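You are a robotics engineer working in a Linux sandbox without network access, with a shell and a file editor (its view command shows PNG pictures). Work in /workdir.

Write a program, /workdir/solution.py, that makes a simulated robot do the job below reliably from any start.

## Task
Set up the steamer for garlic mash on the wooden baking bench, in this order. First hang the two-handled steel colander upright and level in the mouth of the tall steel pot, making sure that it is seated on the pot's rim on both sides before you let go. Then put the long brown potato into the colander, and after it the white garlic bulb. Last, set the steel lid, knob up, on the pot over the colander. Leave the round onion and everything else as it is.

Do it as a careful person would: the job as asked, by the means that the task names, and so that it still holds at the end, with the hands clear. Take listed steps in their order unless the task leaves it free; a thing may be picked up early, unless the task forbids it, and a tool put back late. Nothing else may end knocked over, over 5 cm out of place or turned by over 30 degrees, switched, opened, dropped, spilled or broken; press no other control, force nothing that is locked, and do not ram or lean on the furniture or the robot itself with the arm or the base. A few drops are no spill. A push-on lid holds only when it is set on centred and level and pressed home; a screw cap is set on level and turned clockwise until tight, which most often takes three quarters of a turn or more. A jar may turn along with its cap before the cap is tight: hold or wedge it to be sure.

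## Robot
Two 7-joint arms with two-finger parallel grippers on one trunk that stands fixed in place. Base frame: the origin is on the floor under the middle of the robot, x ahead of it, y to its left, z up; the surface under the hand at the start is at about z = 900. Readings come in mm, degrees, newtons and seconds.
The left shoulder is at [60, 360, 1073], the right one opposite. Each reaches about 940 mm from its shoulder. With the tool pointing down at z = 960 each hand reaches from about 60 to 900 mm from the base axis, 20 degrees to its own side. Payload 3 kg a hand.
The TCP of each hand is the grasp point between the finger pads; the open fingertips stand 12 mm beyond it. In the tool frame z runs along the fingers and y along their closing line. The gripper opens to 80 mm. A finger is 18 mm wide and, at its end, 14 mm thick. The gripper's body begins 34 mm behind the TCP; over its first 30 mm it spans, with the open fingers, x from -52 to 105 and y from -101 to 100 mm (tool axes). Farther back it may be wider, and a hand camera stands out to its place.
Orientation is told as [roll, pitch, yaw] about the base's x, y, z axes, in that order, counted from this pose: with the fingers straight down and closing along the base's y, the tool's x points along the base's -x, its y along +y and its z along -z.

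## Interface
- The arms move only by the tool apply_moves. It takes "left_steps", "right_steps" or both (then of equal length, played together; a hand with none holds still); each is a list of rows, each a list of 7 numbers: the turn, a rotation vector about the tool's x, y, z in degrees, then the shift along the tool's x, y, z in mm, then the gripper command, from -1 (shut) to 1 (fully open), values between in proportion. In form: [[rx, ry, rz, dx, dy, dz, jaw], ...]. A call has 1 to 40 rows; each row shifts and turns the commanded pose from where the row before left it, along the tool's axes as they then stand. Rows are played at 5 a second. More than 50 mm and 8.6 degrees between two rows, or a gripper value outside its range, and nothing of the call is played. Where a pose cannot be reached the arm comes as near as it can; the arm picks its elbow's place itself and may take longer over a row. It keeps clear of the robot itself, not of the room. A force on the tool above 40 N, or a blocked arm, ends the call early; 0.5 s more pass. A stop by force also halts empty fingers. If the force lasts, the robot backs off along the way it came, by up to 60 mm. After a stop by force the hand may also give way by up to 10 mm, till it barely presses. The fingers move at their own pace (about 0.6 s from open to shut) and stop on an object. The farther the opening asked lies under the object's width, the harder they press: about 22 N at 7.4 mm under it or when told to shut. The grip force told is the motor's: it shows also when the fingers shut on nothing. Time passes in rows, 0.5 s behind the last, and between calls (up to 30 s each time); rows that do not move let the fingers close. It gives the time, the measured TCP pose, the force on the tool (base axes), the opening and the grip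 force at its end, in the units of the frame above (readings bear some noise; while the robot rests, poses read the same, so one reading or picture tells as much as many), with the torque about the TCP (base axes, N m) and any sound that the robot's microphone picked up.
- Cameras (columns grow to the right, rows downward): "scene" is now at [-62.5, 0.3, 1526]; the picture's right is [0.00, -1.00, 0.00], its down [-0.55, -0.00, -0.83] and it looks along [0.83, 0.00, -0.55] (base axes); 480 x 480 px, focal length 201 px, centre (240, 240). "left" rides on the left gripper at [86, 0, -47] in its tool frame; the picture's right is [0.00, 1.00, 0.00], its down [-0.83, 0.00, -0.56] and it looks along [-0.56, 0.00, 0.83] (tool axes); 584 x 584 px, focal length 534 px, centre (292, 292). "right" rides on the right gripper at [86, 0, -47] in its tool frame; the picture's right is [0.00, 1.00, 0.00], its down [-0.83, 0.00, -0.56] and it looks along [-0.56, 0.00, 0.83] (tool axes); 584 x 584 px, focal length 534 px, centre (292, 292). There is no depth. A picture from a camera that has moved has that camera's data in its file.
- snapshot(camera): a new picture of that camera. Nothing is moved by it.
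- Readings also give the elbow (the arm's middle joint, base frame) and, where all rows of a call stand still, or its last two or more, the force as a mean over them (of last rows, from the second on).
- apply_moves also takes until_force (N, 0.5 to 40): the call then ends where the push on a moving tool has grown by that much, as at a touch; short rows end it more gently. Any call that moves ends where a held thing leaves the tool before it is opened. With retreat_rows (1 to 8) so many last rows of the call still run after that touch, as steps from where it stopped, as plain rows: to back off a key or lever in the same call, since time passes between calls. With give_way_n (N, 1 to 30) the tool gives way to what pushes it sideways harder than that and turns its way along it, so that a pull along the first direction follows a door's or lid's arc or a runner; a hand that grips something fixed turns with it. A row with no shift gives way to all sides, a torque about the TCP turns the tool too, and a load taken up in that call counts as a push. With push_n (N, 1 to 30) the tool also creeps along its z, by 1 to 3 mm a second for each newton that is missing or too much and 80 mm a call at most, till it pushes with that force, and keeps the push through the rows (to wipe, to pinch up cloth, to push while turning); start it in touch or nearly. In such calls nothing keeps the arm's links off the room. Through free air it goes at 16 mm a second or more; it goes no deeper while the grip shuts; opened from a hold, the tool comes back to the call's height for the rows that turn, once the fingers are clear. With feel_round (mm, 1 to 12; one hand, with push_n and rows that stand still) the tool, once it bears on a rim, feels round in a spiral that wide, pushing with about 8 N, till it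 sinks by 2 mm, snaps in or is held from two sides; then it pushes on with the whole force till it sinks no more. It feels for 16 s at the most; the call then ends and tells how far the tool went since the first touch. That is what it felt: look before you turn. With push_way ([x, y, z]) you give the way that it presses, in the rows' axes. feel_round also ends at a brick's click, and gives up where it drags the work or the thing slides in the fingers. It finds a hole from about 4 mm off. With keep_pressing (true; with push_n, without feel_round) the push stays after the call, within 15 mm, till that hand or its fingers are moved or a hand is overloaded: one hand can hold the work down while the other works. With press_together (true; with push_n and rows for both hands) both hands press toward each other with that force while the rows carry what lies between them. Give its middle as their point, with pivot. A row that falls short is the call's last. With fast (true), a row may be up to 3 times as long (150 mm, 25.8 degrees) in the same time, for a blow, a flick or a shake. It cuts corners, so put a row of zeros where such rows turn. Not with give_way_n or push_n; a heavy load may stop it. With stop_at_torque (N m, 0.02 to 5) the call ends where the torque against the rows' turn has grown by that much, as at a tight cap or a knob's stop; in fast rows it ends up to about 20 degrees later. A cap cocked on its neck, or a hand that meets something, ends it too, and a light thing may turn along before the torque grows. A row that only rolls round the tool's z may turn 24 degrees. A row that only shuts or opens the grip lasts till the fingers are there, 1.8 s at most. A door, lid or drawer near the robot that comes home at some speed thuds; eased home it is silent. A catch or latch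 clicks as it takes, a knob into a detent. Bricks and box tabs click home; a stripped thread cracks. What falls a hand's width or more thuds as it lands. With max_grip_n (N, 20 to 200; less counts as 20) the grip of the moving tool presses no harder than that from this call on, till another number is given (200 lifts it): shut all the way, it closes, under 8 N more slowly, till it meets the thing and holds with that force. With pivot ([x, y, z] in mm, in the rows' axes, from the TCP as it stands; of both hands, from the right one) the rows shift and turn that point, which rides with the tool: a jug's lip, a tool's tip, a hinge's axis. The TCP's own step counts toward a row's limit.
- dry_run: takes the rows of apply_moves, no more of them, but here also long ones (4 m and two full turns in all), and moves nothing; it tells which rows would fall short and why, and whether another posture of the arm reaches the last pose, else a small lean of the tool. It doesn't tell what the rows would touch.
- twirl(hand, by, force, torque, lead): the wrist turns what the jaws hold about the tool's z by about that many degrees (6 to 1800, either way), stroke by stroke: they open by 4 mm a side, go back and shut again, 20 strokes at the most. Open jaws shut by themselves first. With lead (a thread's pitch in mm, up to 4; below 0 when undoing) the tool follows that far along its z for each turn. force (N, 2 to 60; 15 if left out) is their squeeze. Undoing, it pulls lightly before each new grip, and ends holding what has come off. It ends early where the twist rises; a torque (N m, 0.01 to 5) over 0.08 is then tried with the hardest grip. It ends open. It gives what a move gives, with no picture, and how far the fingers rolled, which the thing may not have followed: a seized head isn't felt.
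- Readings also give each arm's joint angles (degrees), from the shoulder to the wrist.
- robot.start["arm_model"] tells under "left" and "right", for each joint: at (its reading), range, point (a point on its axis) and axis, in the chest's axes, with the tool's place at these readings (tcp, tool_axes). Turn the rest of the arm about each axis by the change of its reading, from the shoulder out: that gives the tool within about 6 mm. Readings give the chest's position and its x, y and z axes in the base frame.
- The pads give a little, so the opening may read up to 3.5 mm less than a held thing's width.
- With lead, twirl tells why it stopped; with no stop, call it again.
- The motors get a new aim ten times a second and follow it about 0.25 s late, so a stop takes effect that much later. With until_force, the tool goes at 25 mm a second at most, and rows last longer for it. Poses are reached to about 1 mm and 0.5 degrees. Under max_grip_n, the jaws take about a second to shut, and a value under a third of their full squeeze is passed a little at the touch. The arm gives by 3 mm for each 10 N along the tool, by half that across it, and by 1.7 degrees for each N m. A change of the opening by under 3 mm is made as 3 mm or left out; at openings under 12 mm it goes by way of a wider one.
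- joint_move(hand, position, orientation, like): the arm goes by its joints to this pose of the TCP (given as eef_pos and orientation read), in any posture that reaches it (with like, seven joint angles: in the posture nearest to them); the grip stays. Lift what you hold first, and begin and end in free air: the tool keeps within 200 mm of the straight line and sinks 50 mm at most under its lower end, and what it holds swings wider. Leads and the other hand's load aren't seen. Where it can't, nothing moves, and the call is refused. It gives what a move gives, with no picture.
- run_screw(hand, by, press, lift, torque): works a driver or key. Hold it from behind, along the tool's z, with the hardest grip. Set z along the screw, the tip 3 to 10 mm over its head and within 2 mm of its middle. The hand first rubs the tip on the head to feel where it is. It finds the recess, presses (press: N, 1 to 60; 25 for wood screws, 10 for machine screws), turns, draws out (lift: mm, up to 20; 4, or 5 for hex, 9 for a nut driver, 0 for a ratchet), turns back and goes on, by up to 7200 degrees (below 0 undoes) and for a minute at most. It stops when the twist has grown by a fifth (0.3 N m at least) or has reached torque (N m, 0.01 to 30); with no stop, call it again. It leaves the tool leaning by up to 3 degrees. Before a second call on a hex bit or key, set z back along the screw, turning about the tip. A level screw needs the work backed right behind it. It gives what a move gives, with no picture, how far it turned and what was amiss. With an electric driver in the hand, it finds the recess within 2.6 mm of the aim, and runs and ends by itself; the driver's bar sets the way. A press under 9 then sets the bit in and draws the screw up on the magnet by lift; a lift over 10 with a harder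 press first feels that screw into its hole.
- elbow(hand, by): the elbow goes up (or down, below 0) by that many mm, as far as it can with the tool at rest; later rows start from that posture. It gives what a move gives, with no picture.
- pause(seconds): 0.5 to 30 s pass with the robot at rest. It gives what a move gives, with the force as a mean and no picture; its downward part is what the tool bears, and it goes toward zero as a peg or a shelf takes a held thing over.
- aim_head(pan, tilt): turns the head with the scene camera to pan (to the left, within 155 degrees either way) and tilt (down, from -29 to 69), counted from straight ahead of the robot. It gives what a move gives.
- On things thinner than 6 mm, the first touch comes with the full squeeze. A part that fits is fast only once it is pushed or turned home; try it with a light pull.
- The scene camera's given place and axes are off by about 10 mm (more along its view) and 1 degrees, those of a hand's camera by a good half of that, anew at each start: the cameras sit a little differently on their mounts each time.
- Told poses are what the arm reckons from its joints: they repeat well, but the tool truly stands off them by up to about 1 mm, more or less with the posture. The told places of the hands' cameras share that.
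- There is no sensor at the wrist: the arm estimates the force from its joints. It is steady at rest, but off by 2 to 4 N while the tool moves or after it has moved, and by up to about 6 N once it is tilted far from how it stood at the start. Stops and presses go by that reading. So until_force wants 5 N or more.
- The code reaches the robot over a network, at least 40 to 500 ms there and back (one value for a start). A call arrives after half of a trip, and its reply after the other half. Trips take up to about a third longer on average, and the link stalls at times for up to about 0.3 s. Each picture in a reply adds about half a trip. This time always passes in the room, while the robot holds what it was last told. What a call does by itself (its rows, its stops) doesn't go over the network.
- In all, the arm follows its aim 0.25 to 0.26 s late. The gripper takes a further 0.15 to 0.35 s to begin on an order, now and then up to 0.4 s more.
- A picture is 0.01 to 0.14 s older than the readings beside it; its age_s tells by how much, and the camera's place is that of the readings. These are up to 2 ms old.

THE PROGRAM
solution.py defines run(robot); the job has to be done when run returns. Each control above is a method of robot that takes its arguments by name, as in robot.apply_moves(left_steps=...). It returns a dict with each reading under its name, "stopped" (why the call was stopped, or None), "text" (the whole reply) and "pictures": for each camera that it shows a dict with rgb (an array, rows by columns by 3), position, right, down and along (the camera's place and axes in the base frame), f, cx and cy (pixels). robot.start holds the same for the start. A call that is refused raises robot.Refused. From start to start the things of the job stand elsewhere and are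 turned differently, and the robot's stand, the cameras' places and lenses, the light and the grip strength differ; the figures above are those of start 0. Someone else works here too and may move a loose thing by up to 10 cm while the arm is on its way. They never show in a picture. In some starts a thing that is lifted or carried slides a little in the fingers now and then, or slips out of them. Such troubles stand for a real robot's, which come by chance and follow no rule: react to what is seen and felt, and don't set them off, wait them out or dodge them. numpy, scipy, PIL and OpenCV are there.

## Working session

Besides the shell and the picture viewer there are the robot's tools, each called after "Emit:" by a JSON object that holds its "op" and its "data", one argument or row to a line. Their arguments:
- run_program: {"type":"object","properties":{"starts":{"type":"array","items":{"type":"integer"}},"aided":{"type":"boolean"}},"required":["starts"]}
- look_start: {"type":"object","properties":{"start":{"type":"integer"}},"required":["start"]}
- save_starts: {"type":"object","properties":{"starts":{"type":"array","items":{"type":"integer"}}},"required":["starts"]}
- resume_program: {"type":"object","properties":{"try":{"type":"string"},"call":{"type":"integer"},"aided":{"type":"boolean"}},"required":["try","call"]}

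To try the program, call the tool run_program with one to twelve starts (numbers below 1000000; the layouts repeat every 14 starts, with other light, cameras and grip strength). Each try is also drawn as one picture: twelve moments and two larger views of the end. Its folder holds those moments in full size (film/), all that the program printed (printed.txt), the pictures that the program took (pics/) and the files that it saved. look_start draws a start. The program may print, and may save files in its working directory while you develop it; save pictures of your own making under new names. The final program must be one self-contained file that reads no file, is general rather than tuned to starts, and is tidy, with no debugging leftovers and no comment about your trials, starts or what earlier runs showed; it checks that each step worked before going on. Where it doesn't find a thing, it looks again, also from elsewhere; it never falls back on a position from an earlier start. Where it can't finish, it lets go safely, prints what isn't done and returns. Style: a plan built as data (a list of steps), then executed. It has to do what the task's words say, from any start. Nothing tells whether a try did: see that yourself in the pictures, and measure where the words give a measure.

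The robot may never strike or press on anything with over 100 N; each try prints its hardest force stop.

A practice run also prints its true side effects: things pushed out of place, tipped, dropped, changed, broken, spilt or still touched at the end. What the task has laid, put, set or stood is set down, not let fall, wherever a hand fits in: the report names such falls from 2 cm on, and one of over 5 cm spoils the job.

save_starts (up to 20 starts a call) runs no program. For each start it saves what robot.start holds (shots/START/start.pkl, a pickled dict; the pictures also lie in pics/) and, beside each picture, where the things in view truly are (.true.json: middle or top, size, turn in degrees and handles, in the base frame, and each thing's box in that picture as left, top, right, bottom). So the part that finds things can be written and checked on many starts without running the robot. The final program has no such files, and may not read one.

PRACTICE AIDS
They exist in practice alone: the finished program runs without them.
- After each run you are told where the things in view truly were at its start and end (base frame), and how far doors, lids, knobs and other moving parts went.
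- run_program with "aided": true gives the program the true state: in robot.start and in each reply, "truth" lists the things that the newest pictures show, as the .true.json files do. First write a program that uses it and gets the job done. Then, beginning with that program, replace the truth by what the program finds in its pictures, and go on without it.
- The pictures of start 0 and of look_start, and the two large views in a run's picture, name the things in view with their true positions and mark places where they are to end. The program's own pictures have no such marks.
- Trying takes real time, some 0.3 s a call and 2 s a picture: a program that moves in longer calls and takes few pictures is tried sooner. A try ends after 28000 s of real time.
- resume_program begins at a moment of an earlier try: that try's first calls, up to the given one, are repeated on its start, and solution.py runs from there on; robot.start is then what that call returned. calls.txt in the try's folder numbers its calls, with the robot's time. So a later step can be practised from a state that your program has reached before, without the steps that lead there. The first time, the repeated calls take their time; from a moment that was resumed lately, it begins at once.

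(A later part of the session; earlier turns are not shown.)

View /tmp/a.png

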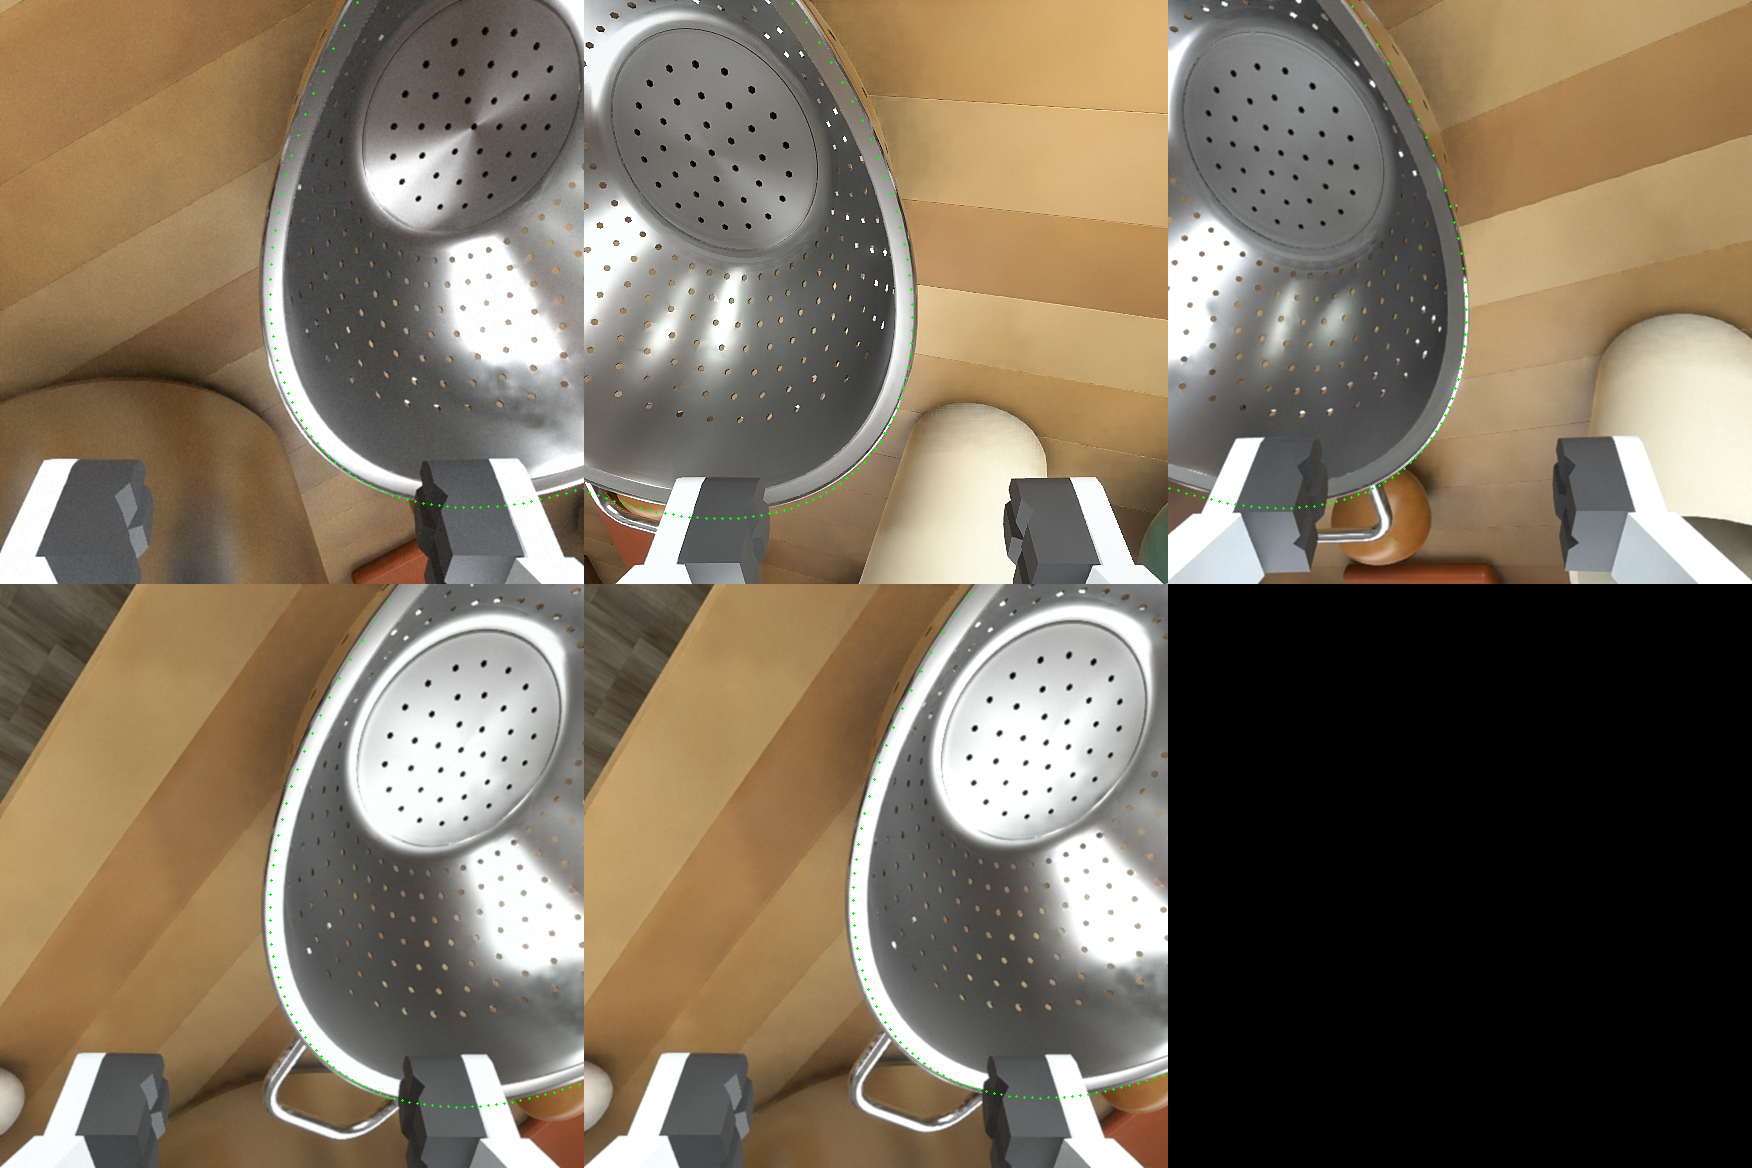

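```bash
cd /workdir; cat dev/p1.py dev/p2a.py
```

```text
"""Set up a steamer: hang the colander in the pot, put in the potato and the garlic, set the lid on.

Lengths are in mm, angles in degrees, forces in N, all in the robot's base frame.
"""
from contextlib import suppress
from dataclasses import dataclass, replace
from functools import cached_property
from itertools import product
from typing import Callable

import cv2
import numpy as np
from scipy.optimize import least_squares
from scipy.spatial.transform import Rotation

HANDS = ("left", "right")
SIDE = {"left": 1.0, "right": -1.0}
OTHER = {"left": "right", "right": "left"}
UP = np.array([0.0, 0.0, 1.0])
BENCH = 900.0


class Trouble(Exception):
    """A step did not go as planned."""


# ---------------------------------------------------------------- geometry

def unit(vector):
    vector = np.asarray(vector, float)
    return vector / (np.linalg.norm(vector, axis=-1, keepdims=True) + 1e-12)


def heading(angle):
    """The level unit vector(s) at this angle from the base's x."""
    angle = np.radians(angle)
    return np.stack([np.cos(angle), np.sin(angle), np.zeros_like(angle)], -1)


def bearing(vector):
    return float(np.degrees(np.arctan2(vector[1], vector[0])))


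def wrap(angle, period=360.0):
    return (angle + period / 2) % period - period / 2


def at_height(point, z):
    return np.array([point[0], point[1], z], float)


def apart(a, b):
    """The distance of two points as seen from above."""
    return float(np.hypot(a[0] - b[0], a[1] - b[1]))


def turn_z(angle):
    return np.column_stack([heading(angle), heading(angle + 90.0), UP])


def grid(*values):
    return np.array(list(product(*values)), float)


FINGERS_DOWN = np.diag([-1.0, 1.0, -1.0])


def leaning(lean):
    return Rotation.from_rotvec([lean[1], -lean[0], 0.0], degrees=True).as_matrix()


@dataclass(frozen=True, eq=False)
class Pose:
    """A tool pose. The yaw is not wrapped, so that it tells which way round the wrist is turned;
    the lean is a level vector that points the way the fingers do and is as long as their angle to the vertical."""
    pos: np.ndarray
    yaw: float
    lean: np.ndarray

    @staticmethod
    def of(pos, axes, rough_yaw):
        lean = unit(at_height(axes[:, 2], 0.0)) * np.degrees(np.arccos(np.clip(-axes[2, 2], -1, 1)))
        yaw = bearing(leaning(lean).T @ axes[:, 1]) - 90.0
        return Pose(np.array(pos, float), rough_yaw + wrap(yaw - rough_yaw), lean)

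    @cached_property
    def axes(self):
        return leaning(self.lean) @ turn_z(self.yaw) @ FINGERS_DOWN

    def moved(self, shift):
        return replace(self, pos=self.pos + shift)

    def at(self, pos):
        return replace(self, pos=np.asarray(pos, float))

    def at_height(self, z):
        return self.at(at_height(self.pos, z))

    def backed(self, distance):
        return self.moved(-distance * self.axes[:, 2])

    def swung(self, centre, angle):
        """This pose, turned about the vertical through centre."""
        turn = turn_z(angle)
        return Pose(centre + turn @ (self.pos - centre), self.yaw + angle, turn @ self.lean)

    def toward(self, other, part):
        return Pose(self.pos + part * (other.pos - self.pos), self.yaw + part * (other.yaw - self.yaw),
                    self.lean + part * (other.lean - self.lean))

    def place(self, points):
        """Base coordinates of points given in the tool frame."""
        return self.pos + points @ self.axes.T


def tool_pose(pos, yaw, ahead=0.0, aside=0.0):
    """A pose whose fingers lean away from the hand's camera by ahead and along their closing line by aside."""
    turn = Rotation.from_euler("yxz", [-ahead, aside, yaw], degrees=True).as_matrix()
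    return Pose.of(pos, turn @ FINGERS_DOWN, float(yaw))


# ---------------------------------------------------------------- the arms

SHOULDER = {hand: np.array([60.0, 360.0 * SIDE[hand], 1073.0]) for hand in HANDS}
TWIST_RANGE = {"left": (-209.0, 119.0), "right": (-119.0, 209.0)}
WRIST_BEHIND, WRIST_ASIDE = 207.0, 88.0
SHORTEST_ARM, LONGEST_ARM = 250.0, 709.0
CAMERA_AT = np.array([86.0, 0.0, -47.0])
CAMERA_PITCH = 34.0
OPEN = 80.0
HAND_BODY = np.vstack([
    grid((-19, 19), np.linspace(-94, 94, 9), (-34,)),
    grid((-19, 19), (-101, 101), (-43, -70, -100)),
    grid((-22, 22), np.linspace(-70, 70, 5), (-70, -100)),
    grid((-52,), (-16, 16), (-46, -85)),
    grid((72, 94), (-14, 14), (-37,)),
    grid((105,), (-14, 14), (-50, -68)),
    45 * heading(np.arange(0, 360, 45)) + [0, 0, -115],
    55 * heading(np.arange(0, 360, 45)) + [0, 0, -190]])


def finger_points(width):
    tips = grid((-9, 9), (width / 2, width / 2 + 14), (12, -8))
    roots = grid((-10, 10), (width / 2 + 25,), (-24,))
    one = np.vstack([tips, roots])
    return np.vstack([one, one * [1, -1, 1]])


def hand_points(width):
    return np.vstack([HAND_BODY, finger_points(width)])


def hand_solids(pose):
    """Upright cylinders (x, y, radius, foot, top) that cover the fingers and the body of a hand."""
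    balls = [(0, 0, -10, 45)] + [(0, y, -65, 45) for y in (-65, 0, 65)] + [(75, 0, -55, 35), (0, 0, -140, 60)]
    return [(*pose.place(np.array(ball[:3]))[:2], ball[3], *(pose.place(np.array(ball[:3]))[2] + 0.7 * ball[3] * np.array([-1, 1])))
            for ball in balls]


def reaches(hand, pose):
    """Whether the arm is long enough for this pose, not folded too far, and the wrist can turn that far."""
    along = pose.axes[:, 2]
    arm = pose.pos - WRIST_BEHIND * along - SHOULDER[hand]
    across = np.linalg.norm(arm - along * (arm @ along))
    length = np.hypot(arm @ along, across - WRIST_ASIDE)
    spare = 14.0 + 0.7 * abs(pose.lean @ heading(bearing(arm) + 90.0))
    low, high = TWIST_RANGE[hand]
    return SHORTEST_ARM <= length <= LONGEST_ARM and low + spare <= pose.yaw - bearing(arm) <= high - spare


def view_pose(target, yaw, tilt, distance):
    """The pose from which the hand's camera looks at the target, tilted from the vertical toward the yaw."""
    pose = tool_pose(target, yaw, ahead=tilt - CAMERA_PITCH)
    sight = np.sin(np.radians(tilt)) * heading(yaw) - np.cos(np.radians(tilt)) * UP
    return pose.moved(-distance * sight - pose.axes @ CAMERA_AT)


def rest_pose(hand):
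    return tool_pose([430.0, 400.0 * SIDE[hand], 1260.0], 0.0)


class Arms:
    """Moves both arms through poses and keeps their latest readings."""

    def __init__(self, robot):
        self.robot = robot
        self.reading = robot.start
        self.opening = dict.fromkeys(HANDS, OPEN)
        self.start_posture = {hand: list(robot.start[hand + "_joint angles"]) for hand in HANDS}

    def pose(self, hand):
        axes = Rotation.from_euler("xyz", self.reading[hand + "_orientation"], degrees=True).as_matrix() @ FINGERS_DOWN
        pos = np.array(self.reading[hand + "_eef_pos"], float)
        rough_yaw = bearing(pos - SHOULDER[hand]) + SIDE[hand] * self.reading[hand + "_joint angles"][6]
        return Pose.of(pos, axes, rough_yaw)

    def width(self, hand):
        return self.reading[hand + "_width"]

    def force(self, hand):
        return np.array(self.reading[hand + "_force"], float)

    def _row(self, hand, start, end):
        turn = Rotation.from_matrix(start.axes.T @ end.axes).as_rotvec(degrees=True)
        shift = start.axes.T @ (end.pos - start.pos)
        return [float(value) for value in (*turn, *shift, 2 * self.opening[hand] / OPEN - 1)]

    def _rows(self, paths, step, turn):
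        """Rows of at most this step and turn; the hands pass their n-th poses together."""
        here = {hand: self.pose(hand) for hand in paths}
        rows = {hand: [] for hand in paths}
        for leg in range(max(map(len, paths.values()))):
            goal = {hand: path[min(leg, len(path) - 1)] for hand, path in paths.items()}
            count = max(int(max(np.linalg.norm(goal[hand].pos - here[hand].pos) / step,
                                (abs(goal[hand].yaw - here[hand].yaw)
                                 + np.linalg.norm(goal[hand].lean - here[hand].lean)) / turn)) + 1 for hand in paths)
            for hand in paths:
                poses = [here[hand].toward(goal[hand], part) for part in np.linspace(0, 1, count + 1)]
                rows[hand] += [self._row(hand, a, b) for a, b in zip(poses, poses[1:])]
            here = goal
        return rows

    def _play(self, rows, **options):
        for first in range(0, len(next(iter(rows.values()))), 40):
            steps = {hand + "_steps": part[first:first + 40] for hand, part in rows.items()}
            self.reading = self.robot.apply_moves(**steps, **options)
            if self.reading["stopped"]:
                break
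        return self.reading["stopped"]

    def arrived(self, hand, goal, within=4.0):
        pose = self.pose(hand)
        return (np.linalg.norm(pose.pos - goal.pos) < within and abs(pose.yaw - goal.yaw) < 3.0
                and np.linalg.norm(pose.lean - goal.lean) < 3.0)

    def move(self, paths, step=40.0, turn=8.4):
        """Go through free air along each hand's list of poses."""
        stopped = self._play(self._rows(paths, step, turn))
        if stopped:
            raise Trouble(stopped)
        for hand, path in paths.items():
            if not self.arrived(hand, path[-1]):
                raise Trouble(f"the {hand} hand did not get to its place")

    def carry(self, goals, step=25.0):
        """Go to the goals so that hands which hold one thing together keep their places on it."""
        here = {hand: self.pose(hand) for hand in goals}
        middle = np.mean([pose.pos for pose in here.values()], axis=0)
        shift = np.mean([goal.pos for goal in goals.values()], axis=0) - middle
        turn = np.mean([goals[hand].yaw - here[hand].yaw for hand in goals])
        parts = np.linspace(0, 1, int(abs(turn) / 8.0) + 2)[1:] if len(goals) > 1 else (1.0,)
        self.move({hand: [here[hand].toward(goal, part).at(here[hand].swung(middle, part * turn).pos + part * shift)
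                          for part in parts] for hand, goal in goals.items()}, step)

    def feel(self, goals, force=7.0, step=4.0):
        """Go slowly toward the goals, and tell whether a touch ended the move."""
        return bool(self._play(self._rows({hand: [goal] for hand, goal in goals.items()}, step, 2.0), until_force=force))

    def grip(self, hands, opening):
        self.opening.update(dict.fromkeys(hands, float(np.clip(opening, 0.0, OPEN))))
        self._play({hand: [self._row(hand, self.pose(hand), self.pose(hand))] * 2 for hand in hands})

    def rest(self, seconds=0.5):
        self.reading = self.robot.pause(seconds=seconds)

    def unwind(self, hand):
        """Take an arm by its joints to its resting place, in a posture like the one that it began in."""
        self.reading = self.robot.joint_move(hand=hand, position=rest_pose(hand).pos.tolist(), orientation=[0.0, 0.0, 0.0],
                                             like=self.start_posture[hand])

    def can_follow(self, paths):
        rows = self._rows(paths, 150.0, 45.0)
        reply = self.robot.dry_run(**{hand + "_steps": part[:40] for hand, part in rows.items()})
        return "fall short" not in reply["text"]


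# ---------------------------------------------------------------- the things

@dataclass(frozen=True, eq=False)
class Thing:
    """Where a thing was seen: the middle of its rim, or of its body, and the way its handles or its length point."""
    pos: np.ndarray
    yaw: float = 0.0


@dataclass(frozen=True)
class Vessel:
    """A round steel thing with two wire handles. Its solids are upright cylinders (x, y, radius, foot, top)."""
    radius: float
    tiers: tuple
    bar_at: float
    bar_below: float
    leg_at: float

    def solids(self, thing):
        x, y, z = thing.pos
        bar = z - self.bar_below
        handles = thing.pos + grid((13.0 - self.bar_at, self.bar_at - 13.0), (-17, 0, 17), (0,)) @ turn_z(thing.yaw).T
        return ([(x, y, radius, z - foot, z - top) for radius, foot, top in self.tiers]
                + [(hx, hy, 19.0, bar - 8.0, bar + 5.0) for hx, hy, _ in handles])


@dataclass(frozen=True)
class Lid:
    radius: float
    knob_above: float

    def solids(self, thing):
        x, y, z = thing.pos
        return [(x, y, radius, z - 9.0, z + top) for radius, top in ((self.radius + 1.0, 11.0), (85.0, 27.0), (21.0, 51.0))]


@dataclass(frozen=True)
class Lump:
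    """A vegetable, taken as an ellipsoid. Its tones are told against those of the bench's wood."""
    half: tuple
    least_tones: tuple
    most_tones: tuple
    grip_above: float
    opening: float
    widths: tuple
    best_off_middle: float

    @property
    def is_long(self):
        return self.half[0] > 1.2 * self.half[1]

    def solids(self, thing):
        ends = [thing.pos + way * (self.half[0] - self.half[1]) * heading(thing.yaw) for way in (-1, 1)]
        return [(x, y, self.half[1] + 1.0, z - self.half[2], z + self.half[2]) for x, y, z in ends]

    def surface(self, thing):
        around, up = grid(np.arange(0, 360, 30), np.radians([-90, -60, -30, 0, 30, 60, 90])).T
        ball = heading(around) * np.cos(up)[:, None] + np.sin(up)[:, None] * UP
        return thing.pos + (ball * self.half) @ turn_z(thing.yaw).T

    def top(self, thing, points, margin):
        """The height of its upper side over each point; very low beside it."""
        half = np.add(self.half, margin)
        inside = 1.0 - np.sum((((points - thing.pos) @ turn_z(thing.yaw))[:, :2] / half[:2]) ** 2, 1)
        return np.where(inside > 0, thing.pos[2] + half[2] * np.sqrt(np.abs(inside)), 0.0)


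@dataclass(frozen=True)
class Rim:
    """A level circle of steel, and the rim close under or over it that shows beside it in a slanting view."""
    radius: float
    z: float
    holes: bool = False
    beside: tuple = ()


COLANDER = Vessel(radius=118.0, tiers=((119, 50, 0), (105, 80, 50), (85, 100, 80), (60, 124.5, 100)),
                  bar_at=147.0, bar_below=3.5, leg_at=29.5)
POT = Vessel(radius=120.0, tiers=((122, 146, 0),), bar_at=148.0, bar_below=30.0, leg_at=31.5)
LID = Lid(radius=121.5, knob_above=45.0)
POTATO = Lump(half=(44.5, 30.5, 25.5), least_tones=(-0.7, -0.2, -0.06), most_tones=(0.6, 0.15, 0.06),
              grip_above=6.0, opening=OPEN, widths=(44.0, 74.0), best_off_middle=18.0)
GARLIC = Lump(half=(22.5, 22.0, 20.0), least_tones=(-0.2, -0.9, -0.2), most_tones=(2.0, -0.28, 0.03),
              grip_above=5.0, opening=70.0, widths=(32.0, 50.0), best_off_middle=30.0)
SHAPES = {"colander": COLANDER, "pot": POT, "lid": LID, "potato": POTATO, "garlic": GARLIC}
LUMPS = ("potato", "garlic")

POT_RIM = Rim(POT.radius, BENCH + 146.0)
STANDING_RIM = Rim(COLANDER.radius, BENCH + 124.5, holes=True)
HUNG_RIM = Rim(COLANDER.radius, POT_RIM.z + 10.5, holes=True, beside=(POT.radius, POT_RIM.z))
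FILLED_POT_RIM = replace(POT_RIM, beside=(COLANDER.radius, HUNG_RIM.z))
LYING_RIM = Rim(LID.radius, BENCH + 9.0)
COVERING_RIM = Rim(LID.radius, HUNG_RIM.z + 7.5, beside=(POT.radius, POT_RIM.z))
RIMS = {"colander": (STANDING_RIM, HUNG_RIM), "pot": (POT_RIM,), "lid": (LYING_RIM, COVERING_RIM)}

BOWL_DEPTH = 102.0
BOWL_DEPTH_BY_RADIUS = ((0, 50, 60, 77, 92, 102, 108, 110, 155, 156), (BOWL_DEPTH, BOWL_DEPTH, 95, 80, 60, 40, 18, 0, 0, 300))
SEATED_BAR = HUNG_RIM.z - COLANDER.bar_below
CARRIED_BAR = SEATED_BAR + 132.0
COVERING_KNOB = COVERING_RIM.z + LID.knob_above
CARRIED_KNOB = COVERING_KNOB + 28.0


def bowl_height(colander, points, margin):
    """The height of the colander's inside under each point, taken this much farther out."""
    return colander.pos[2] - np.interp(np.hypot(*(points - colander.pos)[:, :2].T) + margin, *BOWL_DEPTH_BY_RADIUS)


def is_inside(thing, colander):
    return thing is not None and apart(thing.pos, colander.pos) < 90.0 and thing.pos[2] > BENCH + 55.0
```

```bash
cd /workdir; cat dev/p2b.py
```

```text
# ---------------------------------------------------------------- seeing

FINGER_ROW = 0.87
GREY = 0.3
WOOD = (5.0, 0.65, 0.09)
WORK_LOW, WORK_HIGH = np.array([250.0, -850.0]), np.array([970.0, 850.0])
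MOUNT_PLAY = np.array([5.0, 5.0, 12.0, 0.6, 0.6, 0.6])
NO_SOLIDS = np.empty((0, 5))


class Picture:
    """A picture and its camera's place, corrected by how the camera sits on its mount (a shift and a turn)."""

    def __init__(self, camera, data, mount=None):
        self.camera, self.data, self.is_calibrated = camera, data, mount is not None
        self.position = np.asarray(data["position"], float)
        self.axes = np.column_stack([data["right"], data["down"], data["along"]])
        if self.is_calibrated:
            self.position = self.position + self.axes @ mount[:3]
            self.axes = self.axes @ Rotation.from_rotvec(mount[3:], degrees=True).as_matrix()
        self.middle = np.array([data["cx"], data["cy"]]) - 0.5
        rows, columns = data["rgb"].shape[:2]
        self.limits = np.array([columns - 3.0, rows - 3.0 if camera == "scene" else FINGER_ROW * rows])

    @cached_property
    def tones(self):
        """Lightness, warmth and greenness of each pixel, as logarithms, so that the exposure does not matter."""
        smooth = cv2.GaussianBlur(self.data["rgb"].astype(np.float32), (0, 0), 0.8)
        red, green, blue = np.log(smooth + 12.0).transpose(2, 0, 1)
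        return np.dstack([(red + green + blue) / 3, red - blue, green - (red + blue) / 2])

    @cached_property
    def wood(self):
        """The usual tones of the bench top in this picture."""
        tones = self.tones_at(self.places(BENCH, 6.0))
        return np.median(np.vstack([tones[(tones[:, 1] > 0.4) & (tones[:, 2] > 0.0)], [WOOD] * 9]), axis=0)

    def edges(self, grain):
        """Edges that are sharp within so many pixels, as vectors of length up to 1 at twice their normal's angle."""
        tones = cv2.GaussianBlur(self.tones, (0, 0), 0.8 * grain)
        slope = (cv2.Sobel(tones, cv2.CV_32F, 1, 0) + 1j * cv2.Sobel(tones, cv2.CV_32F, 0, 1)) * (grain / 8)
        doubled = np.sum(slope ** 2, axis=2)
        steepness = np.sqrt(np.abs(doubled))
        sharpness = np.maximum(steepness - cv2.GaussianBlur(steepness, (0, 0), 3.0 * grain) - 0.001, 0)
        doubled *= np.tanh(sharpness / 0.004) / (np.abs(doubled) + 1e-12)
        return np.dstack([doubled.real, doubled.imag]).astype(np.float32)

    def pixels(self, points):
        local = (points - self.position) @ self.axes
        return self.middle + self.data["f"] * local[..., :2] / np.maximum(local[..., 2:], 1.0)

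    def on_plane(self, pixels, z):
        rays = np.insert((pixels - self.middle) / self.data["f"], 2, 1.0, axis=-1) @ self.axes.T
        return self.position + rays * (z - self.position[2]) / np.minimum(rays[..., 2:], -1e-3)

    def frames(self, pixels):
        return np.all((pixels > 2.0) & (pixels < self.limits), axis=-1)

    def shows(self, points, solids=NO_SOLIDS):
        """Which points lie in the picture and not behind one of the solids."""
        seen = self.frames(self.pixels(points))
        sight = self.position - points
        for x, y, radius, foot, top in solids:
            nearest = np.sum(((x, y) - points[..., :2]) * sight[..., :2], -1) / (np.sum(sight[..., :2] ** 2, -1) + 1e-9)
            first, last = (np.clip((z - points[..., 2]) / sight[..., 2], 0.0, 1.0) for z in (foot, top))
            passing = points[..., :2] + np.clip(nearest, first, last)[..., None] * sight[..., :2]
            seen &= (last <= first) | (np.linalg.norm(passing - (x, y), axis=-1) > radius + 2.0)
        return seen

    def tones_at(self, points):
        return sample(self.tones, self.pixels(points))

    def pixel_size(self, point):
        return np.linalg.norm(point - self.position) / self.data["f"]

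    def places(self, z, step, solids=NO_SOLIDS):
        points = level_grid(WORK_LOW, WORK_HIGH, step, z)
        points = points[self.shows(points)]
        return points[self.shows(points, solids)]


def level_grid(low, high, step, z):
    x, y = np.meshgrid(np.arange(low[0], high[0], step), np.arange(low[1], high[1], step), indexing="ij")
    return np.column_stack([x.ravel(), y.ravel(), np.full(x.size, z)])


def sample(image, pixels):
    """The image's values at an array of pixels."""
    flat = pixels.reshape(-1, 2).astype(np.float32)
    padded = np.pad(flat, ((0, 1024 - len(flat) % 1024), (0, 0))).reshape(-1, 1024, 2)
    values = cv2.remap(image, padded, None, cv2.INTER_LINEAR, borderMode=cv2.BORDER_REPLICATE)
    return values.reshape(-1, *image.shape[2:])[:len(flat)].reshape(*pixels.shape[:-1], *image.shape[2:])


def circle(count):
    return heading(np.linspace(0.0, 360.0, count, endpoint=False))


def peaks(scores, points, spacing, count):
    """The indices of the best scores whose points lie this far apart."""
    found = []
    while len(found) < count and len(scores) and scores.max() > 0:
        found.append(int(np.argmax(scores)))
        scores = np.where(np.linalg.norm(points - points[found[-1]], axis=1) < spacing, 0.0, scores)
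    return found


def colourfulness(tones):
    return np.hypot(tones[..., 1], tones[..., 2])


def steel_edge(inside, outside):
    """How much a change of tones looks like the end of something grey."""
    return np.maximum(colourfulness(outside) - colourfulness(inside), 0) / 0.25 + np.abs(outside - inside)[..., 0] / 1.2


def outline_radii(picture, rim, centres, around):
    """How far out from these centres the steel ends, in the rim's plane."""
    if not rim.beside:
        return np.full((*centres.shape[:-1], len(around)), rim.radius)
    radius, z = rim.beside
    shrink = (picture.position[2] - rim.z) / (picture.position[2] - z)
    return np.maximum(rim.radius, shrink * radius + (1 - shrink) * (picture.position - centres) @ around.T)


def rim_support(pictures, rim, centres, play, solids=NO_SOLIDS):
    """How well the rim fits the pictures at each of these centres, from 0 to 1."""
    around, support, count = circle(48), 0.0, 0
    for picture in pictures:
        points = centres[:, None] + outline_radii(picture, rim, centres, around)[..., None] * around
        seen = picture.shows(points + play * around, solids)
        edge = steel_edge(picture.tones_at(points - play * around), picture.tones_at(points + play * around))
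        support, count = support + np.sum(seen * np.tanh(edge), axis=1), count + seen.sum(1)
    return support / np.maximum(count, 14 if len(solids) else 32)


def grey_discs(picture, rim):
    """The likeliest grey discs like this rim, best first, as their centres and the rims that they appear to have."""
    step = 5.0 if picture.camera == "scene" else 4.0
    scales = (1.0,) if picture.is_calibrated else (0.94, 1.0, 1.06)
    centres = picture.places(rim.z, step)
    inside = np.vstack([part * rim.radius * heading(np.arange(0, 360, 45) + 100 * part) for part in (0.3, 0.6, 0.85)])
    grey = np.mean(colourfulness(picture.tones_at(centres[:, None] + inside)) < GREY, axis=1)
    centres, grey = centres[grey > 0.55], grey[grey > 0.55]
    rims = [replace(rim, radius=scale * rim.radius) for scale in scales]
    scores = grey * np.array([rim_support([picture], scaled, centres, step) for scaled in rims])
    return [(centres[i], rims[np.argmax(scores[:, i])]) for i in peaks(scores.max(0), centres, 100.0, 2)]


def rim_edge(picture, rim, centre, span, solids):
    """The points within this span of the rim where its steel ends."""
    around, offsets = circle(180), np.linspace(-span, span, 41)
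    points = centre + (rim.radius + offsets)[:, None] * around[:, None]
    reach = 1.5 * picture.pixel_size(centre) * around[:, None]
    edge = steel_edge(picture.tones_at(points - reach), picture.tones_at(points + reach)) * np.exp(-0.5 * (offsets / span) ** 2)
    usable = (picture.shows(points[:, -1], solids) & (edge.max(1) > 0.25)
              & (outline_radii(picture, rim, centre, around) < rim.radius + 0.8))
    return points[np.arange(len(around)), edge.argmax(1)][usable]


def trace_rim(pictures, rim, centre, solids=NO_SOLIDS):
    """Fit a rim to its edge in the pictures: its centre, and the points of the edge that lie on it."""
    stiffness = 30.0 if pictures[0].is_calibrated else 0.01
    for span in (9.0, 5.0, 2.5):
        points = np.vstack([rim_edge(picture, rim, centre, span, solids) for picture in pictures])
        fit = least_squares(lambda x: np.r_[np.hypot(*(points[:, :2] - x[:2]).T) - rim.radius - x[2] / stiffness, x[2], 1e-3 * x[:2] - 1e-3 * centre[:2]],
                            [*centre[:2], 0.0], loss="cauchy", f_scale=span / 4)
        centre, rim = at_height(fit.x, rim.z), replace(rim, radius=rim.radius + fit.x[2] / stiffness)
    return centre, points[np.abs(fit.fun[:len(points)]) < 1.5]


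def has_holes(picture, centre, radius):
    light = picture.tones[..., 0]
    spots = np.abs(light - cv2.medianBlur(cv2.medianBlur(light, 5), 5)) > 0.07
    inside = np.vstack([part * radius * circle(120) for part in np.arange(0.4, 0.8, 0.02)])
    return np.mean(sample(spots.astype(np.float32), picture.pixels(centre + inside))) > 0.026


def spot_rim(picture, rims):
    """The best of these rims in the picture, as its centre and the points of its edge; None for both if none is there."""
    found = []
    for rim in rims:
        for centre, apparent in grey_discs(picture, rim):
            centre, points = trace_rim([picture], apparent, centre)
            if len(points) >= 60 and has_holes(picture, centre, rim.radius) == rim.holes:
                fitted = replace(rim, radius=float(np.median(np.linalg.norm(points - centre, axis=1))))
                found.append((rim_support([picture], fitted, centre[None], 1.5)[0], centre, points))
    score, centre, points = max(found, key=lambda option: option[0], default=(0.0, None, None))
    return (centre, points) if score > 0.55 else (None, None)


def locate_rim(pictures, rim, near, within, solids=NO_SOLIDS):
    """The centre of a partly hidden rim that should be near this place; None if it is not seen."""
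    centres = level_grid(near - within, near + within + 1.0, 3.0, rim.z)
    scores = rim_support(pictures, rim, centres, 3.0, solids)
    centre, points = trace_rim(pictures, rim, centres[np.argmax(scores)], solids)
    return centre if scores.max() > 0.55 and len(points) >= 35 else None


def fit_mount(sightings, rim):
    """How a camera sits on its mount, from (picture, edge points) of one rim; and the worst picture's misfit."""
    edges = [(picture, picture.pixels(points)) for picture, points in sightings]

    def misfits(x):
        return [np.hypot(*(Picture(picture.camera, picture.data, x[:6]).on_plane(pixels, rim.z)[:, :2] - x[6:]).T) - rim.radius
                for picture, pixels in edges]

    fit = least_squares(lambda x: np.concatenate([*misfits(x), 2.0 * x[:6] / MOUNT_PLAY]),
                        np.r_[np.zeros(6), sightings[0][1].mean(0)[:2]])
    return fit.x[:6], max(np.mean(np.abs(misfit)) for misfit in misfits(fit.x))


def handle_yaw(picture, vessel, centre):
    """The way that a vessel's handles point; None if they do not show clearly."""
    bar = grid((vessel.bar_at,), np.linspace(-20, 20, 9), (-vessel.bar_below,))
    legs = grid(vessel.bar_at - np.arange(10.0, 23.0, 4.0), (-vessel.leg_at, vessel.leg_at), (-vessel.bar_below,))
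    wire = np.vstack([bar, legs])
    across = 7.0 * heading(np.repeat([0.0, 90.0], [len(bar), len(legs)]))
    turns = np.array([turn_z(yaw).T for yaw in range(360)])
    left, *on, right = (picture.tones_at(centre + (wire + part * across) @ turns) for part in (-1, -0.25, 0, 0.25, 1))
    stands_out = np.mean([np.tanh(np.minimum(steel_edge(tones, left), steel_edge(tones, right))) for tones in on], axis=0)
    seen = picture.shows(centre + wire @ turns, [(*centre[:2], vessel.radius, centre[2] - 5.0, centre[2])])
    scores = np.mean(stands_out * seen, axis=1).reshape(2, 180).mean(0)
    best = np.argmax(scores)
    off = wrap(np.arange(180) - best, 180.0)
    weights = np.maximum(scores - 0.7 * scores[best], 0) * (np.abs(off) < 8)
    return best + np.average(off, weights=weights) if scores[best] > 1.25 * scores[np.abs(off) > 12].max() else None


def lump_outline(picture, lump, centres, yaw, count):
    """The pixels of the outlines that the lump would show at these places."""
    stretch = turn_z(yaw) * lump.half
    eye = (picture.position - centres) @ np.linalg.inv(stretch).T
    near = 1.0 / np.sum(eye ** 2, axis=-1)[..., None, None]
    first = unit(np.cross(eye, heading(0.0)))
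    second = unit(np.cross(eye, first))
    ring = circle(count)[:, :1] * first[..., None, :] + circle(count)[:, 1:2] * second[..., None, :]
    return picture.pixels(centres[..., None, :] + (near * eye[..., None, :] + np.sqrt(np.abs(1 - near)) * ring) @ stretch.T)


def outline_support(picture, edges, outlines):
    """How well an edge runs along each point of the outlines."""
    along = unit(np.roll(outlines, -1, axis=-2) - np.roll(outlines, 1, axis=-2))
    doubled = np.stack([along[..., 1] ** 2 - along[..., 0] ** 2, -2 * along[..., 0] * along[..., 1]], axis=-1)
    return np.sum(sample(edges, outlines) * doubled, axis=-1) * picture.frames(outlines)


def best_loop(rewards, bend_cost):
    """The column for each row that gathers the most reward on a closed way, shifting by one column a row at most."""
    rows, columns = rewards.shape
    total, came_from = np.zeros(columns), []
    for row in np.tile(rewards, (3, 1)):
        options = np.stack([np.r_[-np.inf, total[:-1]] - bend_cost, total, np.r_[total[1:], -np.inf] - bend_cost])
        came_from.append(np.arange(columns) + options.argmax(0) - 1)
        total = options.max(0) + row
    way = [int(np.argmax(total))]
    for back in came_from[:0:-1]:
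        way.append(back[way[-1]])
    return np.array(way[::-1][rows:2 * rows])


def trace_lump(picture, edges, lump, thing):
    """Follow the edge round a likely lump: a score for a closed edge, the right shape and a smooth skin; and its place."""
    pixel = picture.pixel_size(thing.pos)
    outline = lump_outline(picture, lump, thing.pos, thing.yaw, 96)
    loops = outline + np.arange(-11.0, 11.1, 0.75)[:, None, None] * unit(outline - outline.mean(0)) / pixel
    support = outline_support(picture, edges, loops)
    way = best_loop(support.T, 0.15), np.arange(len(outline))
    traced, support = loops[way], support[way]

    def misfit(x):
        model = lump_outline(picture, lump, at_height(x, thing.pos[2]), thing.yaw + x[2], 48).astype(np.float32)
        return np.array([pixel * cv2.pointPolygonTest(model, point, True) for point in traced.tolist()] + [0.01 * x[2]])

    fit = least_squares(misfit, [*thing.pos[:2], 0.0], lambda x: np.column_stack(
        [misfit(x + step) - misfit(x - step) for step in 0.5 * np.eye(3)]), loss="soft_l1", max_nfev=8)
    weakest = min(np.roll(support, -first)[:24].mean() for first in range(0, len(support), 8))
    inside = traced.mean(0) + np.arange(0.1, 0.7, 0.05)[:, None, None] * (traced - traced.mean(0))
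    light = picture.tones[..., 0]
    roughness = np.mean(np.abs(sample(light - cv2.GaussianBlur(light, (0, 0), 3.0 / pixel), inside)))
    flaws = 0.15 * max(0.0, np.sqrt(np.mean(fit.fun ** 2)) - 2.2) + 25.0 * max(0.0, roughness - 0.013)
    return (support.mean() + weakest) / 2 - flaws, Thing(at_height(fit.x, thing.pos[2]), wrap(thing.yaw + fit.x[2], 180.0))


def likely_lumps(picture, lump, centres):
    """The places among these where the lump fits best, as (score, thing), best first."""
    core = 0.55 * lump.half[1] * np.vstack([circle(8), np.zeros(3)])
    tones = np.median(picture.tones_at(centres[:, None] + core), axis=1) - picture.wood
    centres = centres[np.all((tones > lump.least_tones) & (tones < lump.most_tones), axis=1)]
    if not len(centres):
        return []
    pixel = picture.pixel_size(picture.on_plane(picture.middle, centres[0, 2]))
    grain, play = max(1.0, 0.75 / pixel), 3.5 / pixel
    edges = picture.edges(grain)
    spread = np.tanh(cv2.GaussianBlur(edges, (0, 0), play) * (0.8 + play / grain))
    yaws = np.arange(0.0, 180.0, 22.5) if lump.is_long else np.zeros(1)
    scores = np.array([outline_support(picture, spread, lump_outline(picture, lump, centres, yaw, 24)).mean(1) for yaw in yaws])
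    found = [trace_lump(picture, edges, lump, Thing(centres[i], yaws[np.argmax(scores[:, i])]))
             for i in peaks(scores.max(0), centres, 30.0, 4)]
    return sorted(found, key=lambda option: -option[0])


class BareWood:
    """A map of where the bench top was seen to be bare."""
    CELL = 8.0

    def __init__(self):
        self.cells = level_grid(WORK_LOW, WORK_HIGH, self.CELL, BENCH).reshape(len(np.arange(WORK_LOW[0], WORK_HIGH[0], self.CELL)), -1, 3)
        self.bare = np.zeros(self.cells.shape[:2], bool)
        self.to_clutter = self.to_clutter_or_edge = np.zeros(self.bare.shape, np.float32)

    def add(self, picture, solids):
        """Take in a picture. The solids hide what lies behind them, and what they stand on counts as bare."""
        tones = picture.tones_at(self.cells) - picture.wood
        wood = np.all((tones > (-0.8, -0.25, -0.05)) & (tones < (0.5, 0.22, 0.05)), axis=-1) & picture.shows(self.cells, solids)
        self.bare |= cv2.morphologyEx(wood.astype(np.uint8), cv2.MORPH_OPEN, np.ones((3, 3), np.uint8)) > 0
        free = self.bare.copy()
        for x, y, radius, _, _ in solids:
            free |= np.linalg.norm(self.cells[..., :2] - (x, y), axis=-1) < radius + 20.0
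        free = cv2.morphologyEx(free.astype(np.uint8), cv2.MORPH_CLOSE, np.ones((3, 3), np.uint8))
        before_bench = np.cumsum(free, axis=0) == 0
        self.to_clutter, self.to_clutter_or_edge = (
            self.CELL * cv2.distanceTransform(mask.astype(np.uint8), cv2.DIST_L2, 5) for mask in (free | before_bench, free))

    def room(self, points, to_edge=False):
        """How far each point is, as seen from above, from what is not known to be bare."""
        return sample(self.to_clutter_or_edge if to_edge else self.to_clutter, ((points[:, :2] - WORK_LOW) / self.CELL)[:, ::-1])
```

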